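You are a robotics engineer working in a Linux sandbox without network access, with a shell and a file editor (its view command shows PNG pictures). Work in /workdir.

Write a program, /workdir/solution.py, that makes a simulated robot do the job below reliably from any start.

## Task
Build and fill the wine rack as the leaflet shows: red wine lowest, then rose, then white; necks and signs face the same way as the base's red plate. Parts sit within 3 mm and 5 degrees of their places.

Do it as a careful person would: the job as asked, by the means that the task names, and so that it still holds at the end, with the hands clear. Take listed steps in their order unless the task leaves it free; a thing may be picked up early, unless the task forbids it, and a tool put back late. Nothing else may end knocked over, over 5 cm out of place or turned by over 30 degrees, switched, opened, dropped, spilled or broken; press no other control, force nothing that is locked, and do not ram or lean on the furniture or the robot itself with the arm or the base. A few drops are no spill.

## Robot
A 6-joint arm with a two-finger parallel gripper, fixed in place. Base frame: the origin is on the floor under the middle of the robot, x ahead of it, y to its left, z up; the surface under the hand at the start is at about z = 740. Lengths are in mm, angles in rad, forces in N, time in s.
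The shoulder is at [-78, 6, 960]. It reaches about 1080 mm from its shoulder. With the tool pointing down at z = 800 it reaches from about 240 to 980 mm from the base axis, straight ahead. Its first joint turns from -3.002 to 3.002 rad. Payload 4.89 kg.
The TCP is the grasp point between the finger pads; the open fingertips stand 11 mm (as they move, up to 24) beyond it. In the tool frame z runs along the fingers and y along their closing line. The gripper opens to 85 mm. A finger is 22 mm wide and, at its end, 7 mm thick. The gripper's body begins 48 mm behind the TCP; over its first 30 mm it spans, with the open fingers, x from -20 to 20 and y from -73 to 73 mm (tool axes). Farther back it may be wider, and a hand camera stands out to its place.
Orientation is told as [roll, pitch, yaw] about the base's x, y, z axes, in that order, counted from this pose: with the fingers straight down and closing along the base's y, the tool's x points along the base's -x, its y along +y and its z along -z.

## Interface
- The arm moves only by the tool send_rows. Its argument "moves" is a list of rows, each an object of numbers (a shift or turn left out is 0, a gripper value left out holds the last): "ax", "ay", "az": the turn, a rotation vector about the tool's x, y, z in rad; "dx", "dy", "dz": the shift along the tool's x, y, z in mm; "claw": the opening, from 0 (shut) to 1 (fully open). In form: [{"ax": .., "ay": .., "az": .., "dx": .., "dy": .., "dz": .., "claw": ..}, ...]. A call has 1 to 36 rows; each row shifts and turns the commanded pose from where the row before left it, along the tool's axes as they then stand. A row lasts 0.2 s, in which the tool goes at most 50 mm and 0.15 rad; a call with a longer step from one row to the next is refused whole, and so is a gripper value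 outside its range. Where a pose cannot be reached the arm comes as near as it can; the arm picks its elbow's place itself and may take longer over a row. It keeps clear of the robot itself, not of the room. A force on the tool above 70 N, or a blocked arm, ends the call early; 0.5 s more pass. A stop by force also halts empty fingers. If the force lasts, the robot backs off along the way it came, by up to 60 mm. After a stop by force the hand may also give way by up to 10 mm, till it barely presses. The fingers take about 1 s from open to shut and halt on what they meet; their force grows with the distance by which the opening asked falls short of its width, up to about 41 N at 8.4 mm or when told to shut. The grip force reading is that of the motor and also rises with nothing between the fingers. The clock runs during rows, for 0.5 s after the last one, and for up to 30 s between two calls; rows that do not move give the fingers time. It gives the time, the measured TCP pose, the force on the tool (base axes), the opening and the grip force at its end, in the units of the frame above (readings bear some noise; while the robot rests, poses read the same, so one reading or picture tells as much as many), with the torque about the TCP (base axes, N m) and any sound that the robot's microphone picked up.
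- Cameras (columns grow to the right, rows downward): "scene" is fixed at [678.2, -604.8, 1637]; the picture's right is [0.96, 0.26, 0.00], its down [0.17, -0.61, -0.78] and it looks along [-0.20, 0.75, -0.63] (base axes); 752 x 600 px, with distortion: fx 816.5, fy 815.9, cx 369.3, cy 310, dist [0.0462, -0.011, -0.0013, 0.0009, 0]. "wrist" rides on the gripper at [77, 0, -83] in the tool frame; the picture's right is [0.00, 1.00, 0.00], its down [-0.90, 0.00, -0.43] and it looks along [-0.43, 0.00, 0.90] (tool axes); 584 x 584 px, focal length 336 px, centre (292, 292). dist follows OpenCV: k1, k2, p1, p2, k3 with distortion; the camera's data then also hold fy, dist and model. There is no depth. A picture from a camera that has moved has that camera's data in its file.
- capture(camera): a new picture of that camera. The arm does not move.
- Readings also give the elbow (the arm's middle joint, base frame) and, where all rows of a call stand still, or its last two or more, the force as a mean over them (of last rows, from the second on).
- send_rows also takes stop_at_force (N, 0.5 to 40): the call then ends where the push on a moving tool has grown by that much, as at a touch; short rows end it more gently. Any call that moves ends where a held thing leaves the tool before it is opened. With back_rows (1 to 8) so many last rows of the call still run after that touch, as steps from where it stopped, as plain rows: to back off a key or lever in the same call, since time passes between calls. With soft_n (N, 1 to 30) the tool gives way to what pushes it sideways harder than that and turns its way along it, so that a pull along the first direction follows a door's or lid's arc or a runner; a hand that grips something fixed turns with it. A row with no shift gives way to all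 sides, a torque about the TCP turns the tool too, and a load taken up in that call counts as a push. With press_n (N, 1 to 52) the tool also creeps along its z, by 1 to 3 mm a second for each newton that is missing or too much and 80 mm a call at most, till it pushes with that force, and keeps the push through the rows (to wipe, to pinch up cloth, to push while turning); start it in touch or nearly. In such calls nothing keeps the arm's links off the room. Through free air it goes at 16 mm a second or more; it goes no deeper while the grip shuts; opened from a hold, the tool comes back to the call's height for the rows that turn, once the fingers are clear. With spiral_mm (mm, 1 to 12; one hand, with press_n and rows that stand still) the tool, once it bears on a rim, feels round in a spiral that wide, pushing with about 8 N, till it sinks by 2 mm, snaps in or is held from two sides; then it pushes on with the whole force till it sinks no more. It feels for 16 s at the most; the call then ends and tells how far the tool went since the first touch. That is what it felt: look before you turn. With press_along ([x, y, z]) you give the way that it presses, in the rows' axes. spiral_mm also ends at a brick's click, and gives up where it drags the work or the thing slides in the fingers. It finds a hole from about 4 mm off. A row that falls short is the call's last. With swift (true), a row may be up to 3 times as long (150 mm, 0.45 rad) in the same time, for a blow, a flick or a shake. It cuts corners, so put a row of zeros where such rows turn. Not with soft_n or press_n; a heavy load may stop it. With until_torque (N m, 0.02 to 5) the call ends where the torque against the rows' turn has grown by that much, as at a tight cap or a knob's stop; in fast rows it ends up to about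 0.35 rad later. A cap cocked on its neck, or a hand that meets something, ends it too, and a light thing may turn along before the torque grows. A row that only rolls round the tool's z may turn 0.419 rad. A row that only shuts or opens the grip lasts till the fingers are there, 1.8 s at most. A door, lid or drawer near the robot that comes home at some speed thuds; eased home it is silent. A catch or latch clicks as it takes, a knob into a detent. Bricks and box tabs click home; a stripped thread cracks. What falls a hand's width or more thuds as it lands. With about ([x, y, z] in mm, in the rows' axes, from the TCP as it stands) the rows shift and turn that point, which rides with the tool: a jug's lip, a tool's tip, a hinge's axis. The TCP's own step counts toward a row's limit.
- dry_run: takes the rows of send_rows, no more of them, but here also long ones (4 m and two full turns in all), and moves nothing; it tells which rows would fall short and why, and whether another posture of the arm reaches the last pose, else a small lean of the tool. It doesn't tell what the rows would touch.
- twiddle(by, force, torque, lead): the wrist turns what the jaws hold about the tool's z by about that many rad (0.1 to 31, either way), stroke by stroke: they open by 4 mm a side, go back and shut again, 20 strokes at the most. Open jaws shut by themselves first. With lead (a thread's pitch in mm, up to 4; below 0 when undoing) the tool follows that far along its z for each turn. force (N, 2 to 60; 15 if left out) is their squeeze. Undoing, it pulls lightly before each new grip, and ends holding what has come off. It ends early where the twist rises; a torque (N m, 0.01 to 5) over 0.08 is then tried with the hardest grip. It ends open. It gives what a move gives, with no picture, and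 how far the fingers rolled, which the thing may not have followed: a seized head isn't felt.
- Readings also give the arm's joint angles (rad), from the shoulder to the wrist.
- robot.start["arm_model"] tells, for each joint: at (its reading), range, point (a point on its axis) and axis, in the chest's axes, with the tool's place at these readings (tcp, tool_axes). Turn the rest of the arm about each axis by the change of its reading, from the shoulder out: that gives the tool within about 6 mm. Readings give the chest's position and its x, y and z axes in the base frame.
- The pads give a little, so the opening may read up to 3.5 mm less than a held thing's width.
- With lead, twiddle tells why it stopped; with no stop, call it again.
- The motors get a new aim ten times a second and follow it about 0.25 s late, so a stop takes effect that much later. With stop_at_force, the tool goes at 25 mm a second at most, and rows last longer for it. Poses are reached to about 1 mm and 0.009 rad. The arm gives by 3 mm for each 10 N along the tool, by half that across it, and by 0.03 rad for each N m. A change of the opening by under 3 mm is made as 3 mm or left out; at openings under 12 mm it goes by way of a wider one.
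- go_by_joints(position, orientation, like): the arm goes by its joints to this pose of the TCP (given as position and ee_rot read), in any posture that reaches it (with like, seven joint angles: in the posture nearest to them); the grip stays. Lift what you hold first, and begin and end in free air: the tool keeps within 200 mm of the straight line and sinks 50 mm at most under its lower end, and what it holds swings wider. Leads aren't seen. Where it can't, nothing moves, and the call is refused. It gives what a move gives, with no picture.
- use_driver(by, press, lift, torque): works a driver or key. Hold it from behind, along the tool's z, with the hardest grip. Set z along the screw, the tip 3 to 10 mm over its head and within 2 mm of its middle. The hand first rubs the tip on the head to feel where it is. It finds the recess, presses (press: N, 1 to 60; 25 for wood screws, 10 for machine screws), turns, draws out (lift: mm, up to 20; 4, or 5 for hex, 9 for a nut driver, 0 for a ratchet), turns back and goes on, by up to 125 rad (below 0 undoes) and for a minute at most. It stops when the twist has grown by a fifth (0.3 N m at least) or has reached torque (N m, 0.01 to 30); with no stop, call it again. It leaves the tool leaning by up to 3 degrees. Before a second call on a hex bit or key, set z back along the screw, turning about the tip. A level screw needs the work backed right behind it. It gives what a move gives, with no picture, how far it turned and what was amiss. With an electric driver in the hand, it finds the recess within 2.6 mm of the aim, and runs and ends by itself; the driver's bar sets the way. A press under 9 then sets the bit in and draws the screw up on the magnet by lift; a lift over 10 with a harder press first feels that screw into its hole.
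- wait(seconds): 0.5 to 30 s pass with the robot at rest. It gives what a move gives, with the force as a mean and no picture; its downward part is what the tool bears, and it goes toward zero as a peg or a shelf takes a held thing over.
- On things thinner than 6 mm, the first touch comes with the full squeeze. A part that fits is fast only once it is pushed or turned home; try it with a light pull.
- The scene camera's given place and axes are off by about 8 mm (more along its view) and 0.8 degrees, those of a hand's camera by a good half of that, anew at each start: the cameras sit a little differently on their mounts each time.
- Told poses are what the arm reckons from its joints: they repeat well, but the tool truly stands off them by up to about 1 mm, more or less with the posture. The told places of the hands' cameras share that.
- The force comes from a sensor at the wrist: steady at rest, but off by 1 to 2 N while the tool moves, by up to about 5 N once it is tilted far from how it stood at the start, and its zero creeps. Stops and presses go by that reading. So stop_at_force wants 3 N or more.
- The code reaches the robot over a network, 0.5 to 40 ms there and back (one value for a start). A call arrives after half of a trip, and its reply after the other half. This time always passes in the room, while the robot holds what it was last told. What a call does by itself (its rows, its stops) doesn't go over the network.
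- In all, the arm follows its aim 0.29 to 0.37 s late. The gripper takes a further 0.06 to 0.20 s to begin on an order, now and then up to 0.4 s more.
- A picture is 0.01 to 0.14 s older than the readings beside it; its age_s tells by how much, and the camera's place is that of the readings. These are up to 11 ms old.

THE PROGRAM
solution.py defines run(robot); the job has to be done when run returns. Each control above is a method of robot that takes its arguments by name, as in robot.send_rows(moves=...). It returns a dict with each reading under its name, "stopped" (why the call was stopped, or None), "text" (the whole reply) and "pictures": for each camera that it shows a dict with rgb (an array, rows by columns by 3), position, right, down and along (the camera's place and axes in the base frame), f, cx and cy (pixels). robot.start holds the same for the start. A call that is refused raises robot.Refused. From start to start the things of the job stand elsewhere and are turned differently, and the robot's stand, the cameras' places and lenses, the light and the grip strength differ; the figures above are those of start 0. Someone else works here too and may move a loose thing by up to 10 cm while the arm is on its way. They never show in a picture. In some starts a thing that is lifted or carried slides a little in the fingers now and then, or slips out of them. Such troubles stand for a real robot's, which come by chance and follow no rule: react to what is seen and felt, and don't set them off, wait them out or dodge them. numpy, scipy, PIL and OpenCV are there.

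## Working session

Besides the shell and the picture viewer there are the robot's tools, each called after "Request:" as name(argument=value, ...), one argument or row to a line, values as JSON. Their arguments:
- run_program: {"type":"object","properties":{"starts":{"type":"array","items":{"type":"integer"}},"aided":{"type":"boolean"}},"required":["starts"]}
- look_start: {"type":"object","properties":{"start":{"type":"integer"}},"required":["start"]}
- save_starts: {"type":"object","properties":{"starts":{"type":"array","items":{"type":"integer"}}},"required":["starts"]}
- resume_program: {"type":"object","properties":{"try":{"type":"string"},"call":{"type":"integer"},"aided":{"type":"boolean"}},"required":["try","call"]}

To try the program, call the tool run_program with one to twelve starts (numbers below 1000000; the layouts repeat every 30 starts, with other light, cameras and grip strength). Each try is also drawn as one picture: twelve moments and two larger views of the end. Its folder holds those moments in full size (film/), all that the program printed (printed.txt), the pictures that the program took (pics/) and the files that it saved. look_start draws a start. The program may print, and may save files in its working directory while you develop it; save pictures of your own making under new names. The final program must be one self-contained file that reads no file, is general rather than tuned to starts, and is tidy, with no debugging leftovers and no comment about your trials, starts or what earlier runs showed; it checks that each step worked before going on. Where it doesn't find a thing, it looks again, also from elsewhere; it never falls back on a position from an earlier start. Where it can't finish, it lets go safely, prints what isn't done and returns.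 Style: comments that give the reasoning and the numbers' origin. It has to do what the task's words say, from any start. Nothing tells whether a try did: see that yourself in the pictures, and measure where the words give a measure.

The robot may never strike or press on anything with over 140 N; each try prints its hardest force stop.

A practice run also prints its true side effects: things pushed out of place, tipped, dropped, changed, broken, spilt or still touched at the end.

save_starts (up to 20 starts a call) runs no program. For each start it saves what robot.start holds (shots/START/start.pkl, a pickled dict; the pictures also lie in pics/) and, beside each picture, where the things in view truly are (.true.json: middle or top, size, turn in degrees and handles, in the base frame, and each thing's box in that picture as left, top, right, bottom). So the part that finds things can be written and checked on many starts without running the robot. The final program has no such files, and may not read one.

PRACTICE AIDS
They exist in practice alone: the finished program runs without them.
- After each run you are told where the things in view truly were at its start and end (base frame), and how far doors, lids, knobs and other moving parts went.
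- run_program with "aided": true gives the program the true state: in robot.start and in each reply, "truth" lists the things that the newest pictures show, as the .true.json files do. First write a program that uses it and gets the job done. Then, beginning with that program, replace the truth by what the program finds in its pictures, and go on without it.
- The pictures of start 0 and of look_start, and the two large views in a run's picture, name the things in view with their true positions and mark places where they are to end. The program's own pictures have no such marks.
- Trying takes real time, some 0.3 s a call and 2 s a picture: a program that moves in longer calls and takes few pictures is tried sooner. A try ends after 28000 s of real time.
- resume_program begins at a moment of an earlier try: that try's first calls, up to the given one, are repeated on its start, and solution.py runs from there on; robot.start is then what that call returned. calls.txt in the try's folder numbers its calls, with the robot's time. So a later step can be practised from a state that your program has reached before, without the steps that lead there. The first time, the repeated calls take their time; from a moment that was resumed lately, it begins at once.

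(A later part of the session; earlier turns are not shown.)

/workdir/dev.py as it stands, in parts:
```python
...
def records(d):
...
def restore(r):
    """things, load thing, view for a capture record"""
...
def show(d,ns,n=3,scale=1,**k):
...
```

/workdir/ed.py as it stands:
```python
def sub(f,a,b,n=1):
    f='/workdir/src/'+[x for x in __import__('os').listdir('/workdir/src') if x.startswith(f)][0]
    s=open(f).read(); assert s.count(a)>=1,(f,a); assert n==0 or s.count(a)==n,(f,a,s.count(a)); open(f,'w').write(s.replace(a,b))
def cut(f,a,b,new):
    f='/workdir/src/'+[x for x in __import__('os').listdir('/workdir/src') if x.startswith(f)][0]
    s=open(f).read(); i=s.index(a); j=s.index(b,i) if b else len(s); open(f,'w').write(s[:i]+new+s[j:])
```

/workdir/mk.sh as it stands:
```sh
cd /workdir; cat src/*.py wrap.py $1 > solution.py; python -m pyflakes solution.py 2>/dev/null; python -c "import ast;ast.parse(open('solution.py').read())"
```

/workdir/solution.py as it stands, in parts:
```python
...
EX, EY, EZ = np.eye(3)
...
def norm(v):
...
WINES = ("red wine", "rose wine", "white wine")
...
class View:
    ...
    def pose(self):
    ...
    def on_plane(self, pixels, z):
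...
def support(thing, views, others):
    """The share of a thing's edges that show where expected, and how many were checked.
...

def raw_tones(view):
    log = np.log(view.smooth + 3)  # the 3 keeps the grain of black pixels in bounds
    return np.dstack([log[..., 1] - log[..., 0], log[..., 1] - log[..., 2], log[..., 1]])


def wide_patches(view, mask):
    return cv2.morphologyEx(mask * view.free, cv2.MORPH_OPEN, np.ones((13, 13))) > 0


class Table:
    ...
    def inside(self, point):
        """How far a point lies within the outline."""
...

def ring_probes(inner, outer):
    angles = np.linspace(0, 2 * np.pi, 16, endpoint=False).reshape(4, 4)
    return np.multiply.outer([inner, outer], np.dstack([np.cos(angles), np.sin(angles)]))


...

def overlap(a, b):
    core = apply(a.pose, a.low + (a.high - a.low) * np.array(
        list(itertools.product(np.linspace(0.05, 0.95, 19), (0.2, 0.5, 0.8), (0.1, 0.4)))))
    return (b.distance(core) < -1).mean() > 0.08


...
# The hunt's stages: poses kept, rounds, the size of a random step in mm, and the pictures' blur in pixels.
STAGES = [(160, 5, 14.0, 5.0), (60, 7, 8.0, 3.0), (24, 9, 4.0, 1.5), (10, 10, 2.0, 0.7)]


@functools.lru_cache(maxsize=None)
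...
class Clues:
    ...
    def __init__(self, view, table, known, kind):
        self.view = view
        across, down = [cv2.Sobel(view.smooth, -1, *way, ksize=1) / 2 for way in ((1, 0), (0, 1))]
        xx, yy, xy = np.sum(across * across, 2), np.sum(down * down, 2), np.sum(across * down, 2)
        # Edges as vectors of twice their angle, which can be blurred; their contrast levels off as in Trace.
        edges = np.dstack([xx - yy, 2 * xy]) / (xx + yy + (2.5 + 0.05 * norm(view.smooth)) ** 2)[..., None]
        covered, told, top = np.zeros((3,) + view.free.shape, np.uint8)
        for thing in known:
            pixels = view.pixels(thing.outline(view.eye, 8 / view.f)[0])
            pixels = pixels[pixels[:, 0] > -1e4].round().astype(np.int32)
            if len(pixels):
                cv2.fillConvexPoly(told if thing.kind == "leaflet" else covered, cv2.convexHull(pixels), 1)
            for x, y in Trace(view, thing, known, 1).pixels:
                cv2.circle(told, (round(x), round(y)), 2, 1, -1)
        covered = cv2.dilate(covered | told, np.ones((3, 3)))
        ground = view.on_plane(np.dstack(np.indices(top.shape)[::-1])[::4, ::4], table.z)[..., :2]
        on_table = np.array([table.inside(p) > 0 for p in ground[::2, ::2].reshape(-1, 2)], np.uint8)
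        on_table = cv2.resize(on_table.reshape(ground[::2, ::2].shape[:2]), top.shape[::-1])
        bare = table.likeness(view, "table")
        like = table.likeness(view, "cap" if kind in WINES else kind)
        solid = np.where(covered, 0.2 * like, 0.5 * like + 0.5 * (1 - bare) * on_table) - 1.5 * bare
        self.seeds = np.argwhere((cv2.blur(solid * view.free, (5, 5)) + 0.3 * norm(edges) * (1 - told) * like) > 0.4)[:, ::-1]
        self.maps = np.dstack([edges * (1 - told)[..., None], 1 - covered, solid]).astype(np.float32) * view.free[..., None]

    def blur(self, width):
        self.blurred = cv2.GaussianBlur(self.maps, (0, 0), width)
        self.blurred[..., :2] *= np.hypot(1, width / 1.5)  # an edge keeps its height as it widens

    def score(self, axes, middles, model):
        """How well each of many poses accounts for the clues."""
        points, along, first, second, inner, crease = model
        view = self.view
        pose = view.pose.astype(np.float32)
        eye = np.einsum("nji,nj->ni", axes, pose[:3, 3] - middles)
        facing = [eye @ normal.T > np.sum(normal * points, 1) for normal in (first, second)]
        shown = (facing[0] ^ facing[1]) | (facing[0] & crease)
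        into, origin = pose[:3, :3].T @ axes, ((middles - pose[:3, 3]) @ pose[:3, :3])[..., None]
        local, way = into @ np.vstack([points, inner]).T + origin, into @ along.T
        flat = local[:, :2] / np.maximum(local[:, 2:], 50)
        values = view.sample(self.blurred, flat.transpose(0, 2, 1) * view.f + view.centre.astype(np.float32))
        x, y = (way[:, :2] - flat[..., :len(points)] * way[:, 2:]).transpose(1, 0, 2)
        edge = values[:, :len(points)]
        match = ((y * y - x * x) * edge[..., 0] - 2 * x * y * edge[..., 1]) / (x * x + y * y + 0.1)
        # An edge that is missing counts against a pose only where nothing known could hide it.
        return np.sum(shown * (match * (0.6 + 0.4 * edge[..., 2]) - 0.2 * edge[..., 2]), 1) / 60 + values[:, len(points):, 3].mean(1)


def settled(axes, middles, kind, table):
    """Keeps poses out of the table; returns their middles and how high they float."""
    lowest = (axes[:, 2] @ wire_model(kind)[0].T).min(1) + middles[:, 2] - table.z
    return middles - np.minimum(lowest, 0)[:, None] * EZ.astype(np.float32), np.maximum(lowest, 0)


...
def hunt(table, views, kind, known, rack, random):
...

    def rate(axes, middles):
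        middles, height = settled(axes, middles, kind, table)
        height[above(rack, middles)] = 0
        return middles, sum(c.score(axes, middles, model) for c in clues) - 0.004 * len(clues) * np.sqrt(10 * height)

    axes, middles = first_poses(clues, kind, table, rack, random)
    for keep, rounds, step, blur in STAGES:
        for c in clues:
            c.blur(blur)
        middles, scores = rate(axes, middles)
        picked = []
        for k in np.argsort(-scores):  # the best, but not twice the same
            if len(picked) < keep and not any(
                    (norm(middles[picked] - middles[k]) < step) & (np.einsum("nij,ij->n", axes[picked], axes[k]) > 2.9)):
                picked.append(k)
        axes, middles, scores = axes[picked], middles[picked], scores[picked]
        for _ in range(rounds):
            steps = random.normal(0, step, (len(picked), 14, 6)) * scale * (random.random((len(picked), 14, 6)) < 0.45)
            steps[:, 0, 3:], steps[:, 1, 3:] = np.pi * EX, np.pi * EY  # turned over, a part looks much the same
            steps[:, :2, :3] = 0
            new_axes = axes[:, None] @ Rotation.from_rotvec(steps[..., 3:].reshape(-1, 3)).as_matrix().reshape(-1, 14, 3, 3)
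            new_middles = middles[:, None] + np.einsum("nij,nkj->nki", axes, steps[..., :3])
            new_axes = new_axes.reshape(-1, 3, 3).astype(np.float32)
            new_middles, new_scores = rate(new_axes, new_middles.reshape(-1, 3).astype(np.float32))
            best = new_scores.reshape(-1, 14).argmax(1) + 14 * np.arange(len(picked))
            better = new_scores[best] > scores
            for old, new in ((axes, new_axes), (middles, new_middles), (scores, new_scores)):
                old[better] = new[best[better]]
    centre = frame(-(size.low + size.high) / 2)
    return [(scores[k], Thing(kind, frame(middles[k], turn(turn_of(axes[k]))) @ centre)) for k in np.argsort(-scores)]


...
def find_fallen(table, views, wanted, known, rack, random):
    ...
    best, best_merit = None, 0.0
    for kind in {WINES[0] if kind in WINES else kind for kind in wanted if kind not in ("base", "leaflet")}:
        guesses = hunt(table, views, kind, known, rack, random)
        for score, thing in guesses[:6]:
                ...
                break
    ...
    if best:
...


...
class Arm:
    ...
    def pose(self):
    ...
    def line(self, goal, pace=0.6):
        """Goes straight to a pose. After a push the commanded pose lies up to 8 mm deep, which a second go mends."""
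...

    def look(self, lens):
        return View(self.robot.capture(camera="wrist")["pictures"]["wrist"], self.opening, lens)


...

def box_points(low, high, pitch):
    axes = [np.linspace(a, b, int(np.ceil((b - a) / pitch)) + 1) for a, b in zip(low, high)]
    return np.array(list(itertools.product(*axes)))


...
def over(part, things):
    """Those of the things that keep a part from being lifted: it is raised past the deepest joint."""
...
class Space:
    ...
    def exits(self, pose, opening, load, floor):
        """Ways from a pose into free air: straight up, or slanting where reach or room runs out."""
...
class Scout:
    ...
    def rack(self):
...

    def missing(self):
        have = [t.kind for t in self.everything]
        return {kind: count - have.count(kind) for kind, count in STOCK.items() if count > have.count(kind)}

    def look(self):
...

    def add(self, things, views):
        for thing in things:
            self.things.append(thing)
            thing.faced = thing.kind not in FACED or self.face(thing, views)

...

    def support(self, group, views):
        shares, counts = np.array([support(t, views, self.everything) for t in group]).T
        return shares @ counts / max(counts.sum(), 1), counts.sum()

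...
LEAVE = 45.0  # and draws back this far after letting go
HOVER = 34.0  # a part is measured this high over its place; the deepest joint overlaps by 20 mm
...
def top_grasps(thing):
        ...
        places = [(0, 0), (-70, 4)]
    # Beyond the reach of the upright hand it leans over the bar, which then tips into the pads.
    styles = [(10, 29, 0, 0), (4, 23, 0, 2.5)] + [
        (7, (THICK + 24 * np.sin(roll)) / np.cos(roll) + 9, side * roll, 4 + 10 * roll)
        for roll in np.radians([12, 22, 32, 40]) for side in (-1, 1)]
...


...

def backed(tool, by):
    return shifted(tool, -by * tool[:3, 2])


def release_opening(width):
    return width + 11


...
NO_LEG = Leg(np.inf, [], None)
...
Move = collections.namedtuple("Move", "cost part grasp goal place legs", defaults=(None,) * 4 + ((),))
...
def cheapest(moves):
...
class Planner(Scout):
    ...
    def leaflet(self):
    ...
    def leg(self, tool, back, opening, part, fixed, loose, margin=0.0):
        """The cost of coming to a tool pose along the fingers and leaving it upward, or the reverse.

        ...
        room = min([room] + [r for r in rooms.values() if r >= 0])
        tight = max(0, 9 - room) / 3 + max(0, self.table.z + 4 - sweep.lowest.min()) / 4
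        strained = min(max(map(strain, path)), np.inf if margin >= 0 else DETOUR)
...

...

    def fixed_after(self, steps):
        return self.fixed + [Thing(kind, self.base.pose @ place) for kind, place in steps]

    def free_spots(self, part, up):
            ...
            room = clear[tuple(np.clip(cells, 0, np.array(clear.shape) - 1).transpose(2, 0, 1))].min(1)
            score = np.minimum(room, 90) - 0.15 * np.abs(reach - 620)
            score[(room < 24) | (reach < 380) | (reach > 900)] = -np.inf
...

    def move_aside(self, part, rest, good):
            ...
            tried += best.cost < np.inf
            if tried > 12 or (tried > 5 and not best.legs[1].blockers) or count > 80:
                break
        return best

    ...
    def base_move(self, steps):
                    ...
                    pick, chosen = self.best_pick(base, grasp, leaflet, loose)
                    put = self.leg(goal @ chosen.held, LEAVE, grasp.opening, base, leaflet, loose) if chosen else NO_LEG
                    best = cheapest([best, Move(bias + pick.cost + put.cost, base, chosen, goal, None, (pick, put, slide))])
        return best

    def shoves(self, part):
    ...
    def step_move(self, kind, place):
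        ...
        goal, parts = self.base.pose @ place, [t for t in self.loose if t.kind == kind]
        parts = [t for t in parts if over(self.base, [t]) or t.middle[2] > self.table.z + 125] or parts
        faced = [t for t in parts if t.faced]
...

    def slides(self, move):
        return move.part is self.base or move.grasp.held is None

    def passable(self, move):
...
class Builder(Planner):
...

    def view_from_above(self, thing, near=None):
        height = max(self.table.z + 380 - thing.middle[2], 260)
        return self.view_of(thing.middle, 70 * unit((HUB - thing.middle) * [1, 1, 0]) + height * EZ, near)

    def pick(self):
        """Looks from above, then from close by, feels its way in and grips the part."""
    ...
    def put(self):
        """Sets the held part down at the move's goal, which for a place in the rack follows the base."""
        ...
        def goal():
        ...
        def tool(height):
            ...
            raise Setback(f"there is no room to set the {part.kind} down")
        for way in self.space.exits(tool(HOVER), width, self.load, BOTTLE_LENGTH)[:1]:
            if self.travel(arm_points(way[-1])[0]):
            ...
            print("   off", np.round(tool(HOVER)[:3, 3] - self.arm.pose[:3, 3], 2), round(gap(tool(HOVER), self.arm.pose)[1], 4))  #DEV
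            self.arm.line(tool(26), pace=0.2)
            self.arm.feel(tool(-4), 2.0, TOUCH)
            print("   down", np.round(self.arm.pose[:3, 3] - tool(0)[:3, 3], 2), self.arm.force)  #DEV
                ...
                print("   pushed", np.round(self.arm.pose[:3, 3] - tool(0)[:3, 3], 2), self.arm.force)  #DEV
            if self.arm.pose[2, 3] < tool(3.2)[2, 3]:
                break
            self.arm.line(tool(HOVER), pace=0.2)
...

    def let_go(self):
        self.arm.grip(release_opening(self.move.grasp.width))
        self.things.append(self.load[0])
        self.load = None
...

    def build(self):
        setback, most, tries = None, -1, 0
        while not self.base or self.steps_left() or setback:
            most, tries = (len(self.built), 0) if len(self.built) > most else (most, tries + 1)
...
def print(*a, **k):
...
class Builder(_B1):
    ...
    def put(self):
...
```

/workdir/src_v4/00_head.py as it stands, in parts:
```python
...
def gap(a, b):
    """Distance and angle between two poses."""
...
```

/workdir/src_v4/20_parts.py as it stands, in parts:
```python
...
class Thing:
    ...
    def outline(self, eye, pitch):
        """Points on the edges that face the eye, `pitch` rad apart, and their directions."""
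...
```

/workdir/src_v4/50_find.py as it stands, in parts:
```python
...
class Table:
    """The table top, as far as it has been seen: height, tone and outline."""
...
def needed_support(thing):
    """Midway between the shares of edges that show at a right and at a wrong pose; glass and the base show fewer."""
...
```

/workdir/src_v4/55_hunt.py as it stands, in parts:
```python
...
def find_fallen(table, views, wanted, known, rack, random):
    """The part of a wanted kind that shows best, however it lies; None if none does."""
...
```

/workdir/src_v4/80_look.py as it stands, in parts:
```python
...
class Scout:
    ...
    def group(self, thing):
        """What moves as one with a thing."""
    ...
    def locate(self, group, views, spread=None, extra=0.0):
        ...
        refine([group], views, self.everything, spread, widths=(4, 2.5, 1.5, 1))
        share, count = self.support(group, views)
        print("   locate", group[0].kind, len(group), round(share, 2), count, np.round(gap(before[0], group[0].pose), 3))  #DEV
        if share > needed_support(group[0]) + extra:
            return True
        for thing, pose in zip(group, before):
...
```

```bash
cd /workdir && cat > k3.py <<'E'
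from ed import *
# ---- hunt
sub('55','''        covered, told, top = np.zeros((3,) + view.free.shape, np.uint8)
''','''        # Pixels that known things cover, and those whose edges they explain (for the leaflet, all its drawings).
        covered, told = np.zeros((2,) + view.free.shape, np.uint8)
''')
sub('55','''        ground = view.on_plane(np.dstack(np.indices(top.shape)[::-1])[::4, ::4], table.z)[..., :2]
        on_table = np.array([table.inside(p) > 0 for p in ground[::2, ::2].reshape(-1, 2)], np.uint8)
        on_table = cv2.resize(on_table.reshape(ground[::2, ::2].shape[:2]), top.shape[::-1])
''','''        ground = view.on_plane(np.dstack(np.indices(told.shape)[::-1])[::8, ::8], table.z)[..., :2]
        on_table = np.array([table.inside(p) > 0 for p in ground.reshape(-1, 2)], np.uint8)
        on_table = cv2.resize(on_table.reshape(ground.shape[:2]), told.shape[::-1])
''')
sub('55','''        solid = np.where(covered''','''        # The part's tone and a covered table speak for it in equal shares; bare table rules it out.
        solid = np.where(covered''')
cut('55','        self.seeds = np.argwhere((cv2.blur','\n    def blur','''        unexplained = cv2.blur(solid * view.free, (5, 5)) + 0.3 * norm(edges) * (1 - told) * like
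        self.seeds = np.argwhere(unexplained > 0.4)[:, ::-1]
        maps = np.dstack([edges * (1 - told)[..., None], 1 - covered, solid])
        self.maps = self.blurred = maps.astype(np.float32) * view.free[..., None]
''')
cut('55','        return np.sum(shown * (match','\n\ndef settled','''        merit = match * (0.6 + 0.4 * edge[..., 2]) - 0.2 * edge[..., 2]
        return np.sum(shown * merit, 1) / 60 + values[:, len(points):, 3].mean(1)  # some 60 edge points show
''')
sub('55','''STAGES = [(160, 5, 14.0, 5.0), (60, 7, 8.0, 3.0), (24, 9, 4.0, 1.5), (10, 10, 2.0, 0.7)]
''','''STAGES = [(160, 5, 14.0, 5.0), (60, 7, 8.0, 3.0), (24, 9, 4.0, 1.5), (10, 10, 2.0, 0.7)]
BROOD = 14  # random steps tried from each pose in a round
''')
cut('55','''            if len(picked) < keep and not any(''','''            better = new_scores[best]''','''            if len(picked) == keep:
                break
            parallel = np.einsum("nij,ij->n", axes[picked], axes[k]) > 2.9  # within 18 degrees
            if not any(parallel & (norm(middles[picked] - middles[k]) < step)):
                picked.append(k)
        axes, middles, scores = axes[picked], middles[picked], scores[picked]
        shape = (len(picked), BROOD, 6)
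        for _ in range(rounds):
            steps = random.normal(0, step, shape) * scale * (random.random(shape) < 0.45)
            steps[:, 0, 3:], steps[:, 1, 3:] = np.pi * EX, np.pi * EY  # turned over, a part looks much the same
            steps[:, :2, :3] = 0
            turns = Rotation.from_rotvec(steps[..., 3:].reshape(-1, 3)).as_matrix().reshape(-1, BROOD, 3, 3)
            new_axes = (axes[:, None] @ turns).reshape(-1, 3, 3).astype(np.float32)
            new_middles = middles[:, None] + np.einsum("nij,nkj->nki", axes, steps[..., :3])
            new_middles, new_scores = rate(new_axes, new_middles.reshape(-1, 3).astype(np.float32))
            best = new_scores.reshape(-1, BROOD).argmax(1) + BROOD * np.arange(len(picked))
''')
sub('55','''    def rate(axes, middles):
''','''    def rate(axes, middles):
        """A pose that floats over the table would have to lie on something, which is less likely."""
''')
sub('55','''    for kind in {WINES[0] if kind in WINES else kind for kind in wanted if kind not in ("base", "leaflet")}:''',
'''    for kind in sorted({WINES[0] if kind in WINES else kind for kind in wanted} - {"base", "leaflet"}):''')
# ---- plan
sub('85','''                    put = self.leg(goal @ chosen.held, LEAVE, grasp.opening, base, leaflet, loose) if chosen else NO_LEG
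                    best = cheapest([best, Move(bias + pick.cost + put.cost, base, chosen, goal, None, (pick, put, slide))])
''','''                    put = self.leg(goal @ chosen.held, LEAVE, grasp.opening, base, leaflet, loose) if chosen else NO_LEG
                    legs = pick, put, slide
                    best = cheapest([best, Move(bias + pick.cost + put.cost, base, chosen, goal, None, legs)])
''')
sub('85','''        tight = max(0, 9 - room)''','''        # The hand's shape is known to about 3 mm: room for thrice that, and 4 mm over the table, is free of cost.
        tight = max(0, 9 - room)''')
sub('85','''            score = np.minimum(room, 90)''','''            # An open finger needs 24 mm; the arm is freest to lean the hand about 620 mm from its first axis.
            score = np.minimum(room, 90)''')
sub('85','''            if tried > 12 or (tried > 5 and not best.legs[1].blockers) or count > 80:
''','''            if tried > 12 or (tried > 5 and not best.legs[1].blockers) or count > 80:  # later spots are poorer
''')
sub('85','''    styles = [(10, 29, 0, 0)''','''    # A style is the grip's depth, the opening, the roll and a cost; the shallow one fits between close neighbours.
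    styles = [(10, 29, 0, 0)''')
sub('85','''    # Beyond the reach of the upright hand it leans over the bar, which then tips into the pads.
    # A style is the grip's depth, the opening, the roll and a cost; the shallow one fits between close neighbours.
''','''    # A style is the grip's depth, the opening, the roll and a cost; the shallow one fits between close neighbours.
    # Beyond the reach of the upright hand it rolls over the bar, which then tips into the pads.
''')
sub('85','''def release_opening(width):
''','''def release_opening(width):
    """With 5.5 mm a side the fingers are clear of the part, and still of its neighbours in the rack."""
''')
sub('85','''def backed(tool, by):
''','''def backed(tool, by):
    """The pose drawn back along the fingers."""
''')
sub('85','''        parts = [t for t in parts if over(self.base, [t])''','''        # A part that is on the rack already goes first, as it is in the others' way.
        parts = [t for t in parts if over(self.base, [t])''')
sub('85','''    def slides(self, move):
''','''    def slides(self, move):
        """Whether the thing stays on the table all the way."""
''')
sub('85','''    def fixed_after(self, steps):
''','''    def fixed_after(self, steps):
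        """What will stand fast once these steps are done."""
''')
# ---- job
sub('90','''            self.arm.line(tool(26), pace=0.2)
''','''            # From just over the deepest joint to 4 mm below the seat, as the arm gives by 3 mm for each 10 N.
            self.arm.line(tool(26), pace=0.2)
''')
sub('90','''            if self.arm.pose[2, 3] < tool(3.2)[2, 3]:
''','''            if self.arm.pose[2, 3] < tool(3.2)[2, 3]:  # on a chamfer it would stand 4 mm high or more
''')
sub('90','''        for way in self.space.exits(tool(HOVER), width''','''        # A first look from high above shows whether anything was moved near the goal.
        for way in self.space.exits(tool(HOVER), width''')
sub('90','''    def let_go(self):
''','''    def let_go(self):
        """Opens the fingers and draws them back."""
''')
sub('90','''    def view_from_above(self, thing, near=None):
''','''    def view_from_above(self, thing, near=None):
        """A picture from where the hand is clear of the bottles; the slant lets a side face show."""
''')
sub('90','''    def build(self):
''','''    def build(self):
        """Works through the leaflet. A held part has two tries at its goal before it is put back."""
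''')
sub('80','''    def add(self, things, views):
''','''    def add(self, things, views):
        """Takes newly found things into the model."""
''')
sub('80','''    def missing(self):
''','''    def missing(self):
        """How many of each kind have not been found."""
''')
sub('80','''    def support(self, group, views):
''','''    def support(self, group, views):
        """The share of a group's edges that show where expected, and how many were checked."""
''')
sub('70','''def box_points(low, high, pitch):
''','''def box_points(low, high, pitch):
    """A grid that fills a box."""
''')
sub('50','''def overlap(a, b):
''','''def overlap(a, b):
    """Whether more of one thing lies inside another than a fit's error explains."""
''')
sub('50','''def wide_patches(view, mask):
''','''def wide_patches(view, mask):
    """The mask without the hand, and without patches narrower than a bar looks from the survey's height."""
''')
sub('50','''def ring_probes(inner, outer):
''','''def ring_probes(inner, outer):
    """Probes on two circles, in four quarters."""
''')
sub('50','''def raw_tones(view):
''','''def raw_tones(view):
    """Each pixel's tone, before the table's is taken off."""
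''')
sub('60','''    def look(self, lens):
''','''    def look(self, lens):
        """A new picture of the hand camera."""
''')
E
python k3.py && awk 'length>120 && !/#DEV/ {print FILENAME":"FNR": "length}' src/*.py; sh mk.sh; cat > fin.sh <<'E'
cd /workdir; cat src/*.py | grep -v '#DEV' | python -c "
import sys,re
s=sys.stdin.read()
s=re.sub(r'\n{4,}','\n\n\n',s).rstrip()+'\n'
open('solution.py','w').write(s); compile(s,'solution.py','exec')"
E
cat > unused.py <<'E'
import ast,re,collections
s=open('solution.py').read(); t=ast.parse(s)
names=set()
for n in ast.walk(t):
    if isinstance(n,(ast.FunctionDef,ast.ClassDef)): names.add(n.name)
    if isinstance(n,ast.Name) and isinstance(n.ctx,ast.Store): names.add(n.id)
    if isinstance(n,ast.Attribute) and isinstance(n.ctx,ast.Store): names.add(n.attr)
used=collections.Counter()
for n in ast.walk(t):
    if isinstance(n,ast.Name) and isinstance(n.ctx,ast.Load): used[n.id]+=1
    if isinstance(n,ast.Attribute) and isinstance(n.ctx,ast.Load): used[n.attr]+=1
print([n for n in names if not used[n]])
for f in ast.walk(t):
    if isinstance(f,ast.FunctionDef):
        loads={n.id for n in ast.walk(f) if isinstance(n,ast.Name) and isinstance(n.ctx,ast.Load)}
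        st={n.id for n in ast.walk(f) if isinstance(n,ast.Name) and isinstance(n.ctx,ast.Store)}|{a.arg for a in f.args.args}
        u=st-loads-{'_','self'}
        if u: print(f.name,u)
E
sh fin.sh; python unused.py; wc solution.py; sh mk.sh
```

```text
['_']
locate {'count'}
  2520  16931 128076 solution.py
```

```bash
cd /workdir && cat > k3.py <<'E'
from ed import *
sub('80','''        share, count = self.support(group, views)
        print("   locate", group[0].kind, len(group), round(share, 2), count, np.round(gap(before[0], group[0].pose), 3))  #DEV
        if share > needed_support(group[0]) + extra:
''','''        print("   locate", group[0].kind, len(group), np.round(self.support(group, views), 2), np.round(gap(before[0], group[0].pose), 3))  #DEV
        if self.support(group, views)[0] > needed_support(group[0]) + extra:
''')
E
python k3.py; sh mk.sh; cat h4.py | head -30; ls lay | head -50
```

```text
from dev import *
R=records('runs/023_start133'); ns=[409,411,413,415,417]
st=R[419]['state']; T=Table(740.,np.array([300.,300.])); T.outline(st['hull']); T.tone=st['tone']
vs=[restore(R[n])[2] for n in ns]; things=restore(R[419])[0]
rack=[t for t in things if t.kind=='base']+[t for t,s in zip(things,st['things']) if s[2] is not None]
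for seed in range(4):
    t0=time.time(); t=find_fallen(T,vs,{'white wine':1},things,rack,np.random.default_rng(seed)); print(t and (t.middle,t.level),time.time()-t0)
30.pkl
31.pkl
34.pkl
40.pkl
42.pkl
43.pkl
46.pkl
49.pkl
54.pkl
59.pkl
64.pkl
72.pkl
89.pkl
cand.pkl
case0.pkl
case1.pkl
case10.pkl
case11.pkl
case12.pkl
case13.pkl
case14.pkl
case15.pkl
case2.pkl
case3.pkl
case4.pkl
case5.pkl
case6.pkl
case7.pkl
case8.pkl
case9.pkl
```

```bash
cd /workdir && cat > h5.py <<'E'
from dev import *
R=records('runs/027_start215'); ns=[185,187,189,191,193]
st=R[194]['state']; T=Table(740.,np.array([300.,300.])); T.outline(st['hull']); T.tone=st['tone']
vs=[restore(R[n])[2] for n in ns]; things=restore(R[194])[0][:-1]
rack=[t for t in things if t.kind=='base']+[t for t,s in zip(things,st['things']) if s[2] is not None]
for seed in range(3):
    t0=time.time(); t=find_fallen(T,vs,{'oak rail':1},things,rack,np.random.default_rng(seed)); print(t and (t.middle,t.level),time.time()-t0)
E
timeout 300 python h5.py | grep -v hunt
```

```text
Traceback (most recent call last):
  File "/workdir/h5.py", line 4, in <module>
    vs=[restore(R[n])[2] for n in ns]; things=restore(R[194])[0][:-1]
                                              ~~~~~~~^^^^^^^^
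  File "/workdir/dev.py", line 32, in restore
    p=dict(r['picture']); p['rgb']=cv2.imdecode(p['rgb'],1); v=View(p,r['opening'],lens)
           ~^^^^^^^^^^^
KeyError: 'picture'
```

```bash
cd /workdir && sed -i 's/restore(R\[194\])/restore(R[195])/' h5.py && timeout 300 python h5.py | grep -v hunt
```

```text
(array([143.319, 497.612, 758.   ]), True) 2.0672972202301025
(array([143.313, 497.614, 758.   ]), True) 1.9413683414459229
(array([143.325, 497.614, 758.   ]), True) 1.9476490020751953
```

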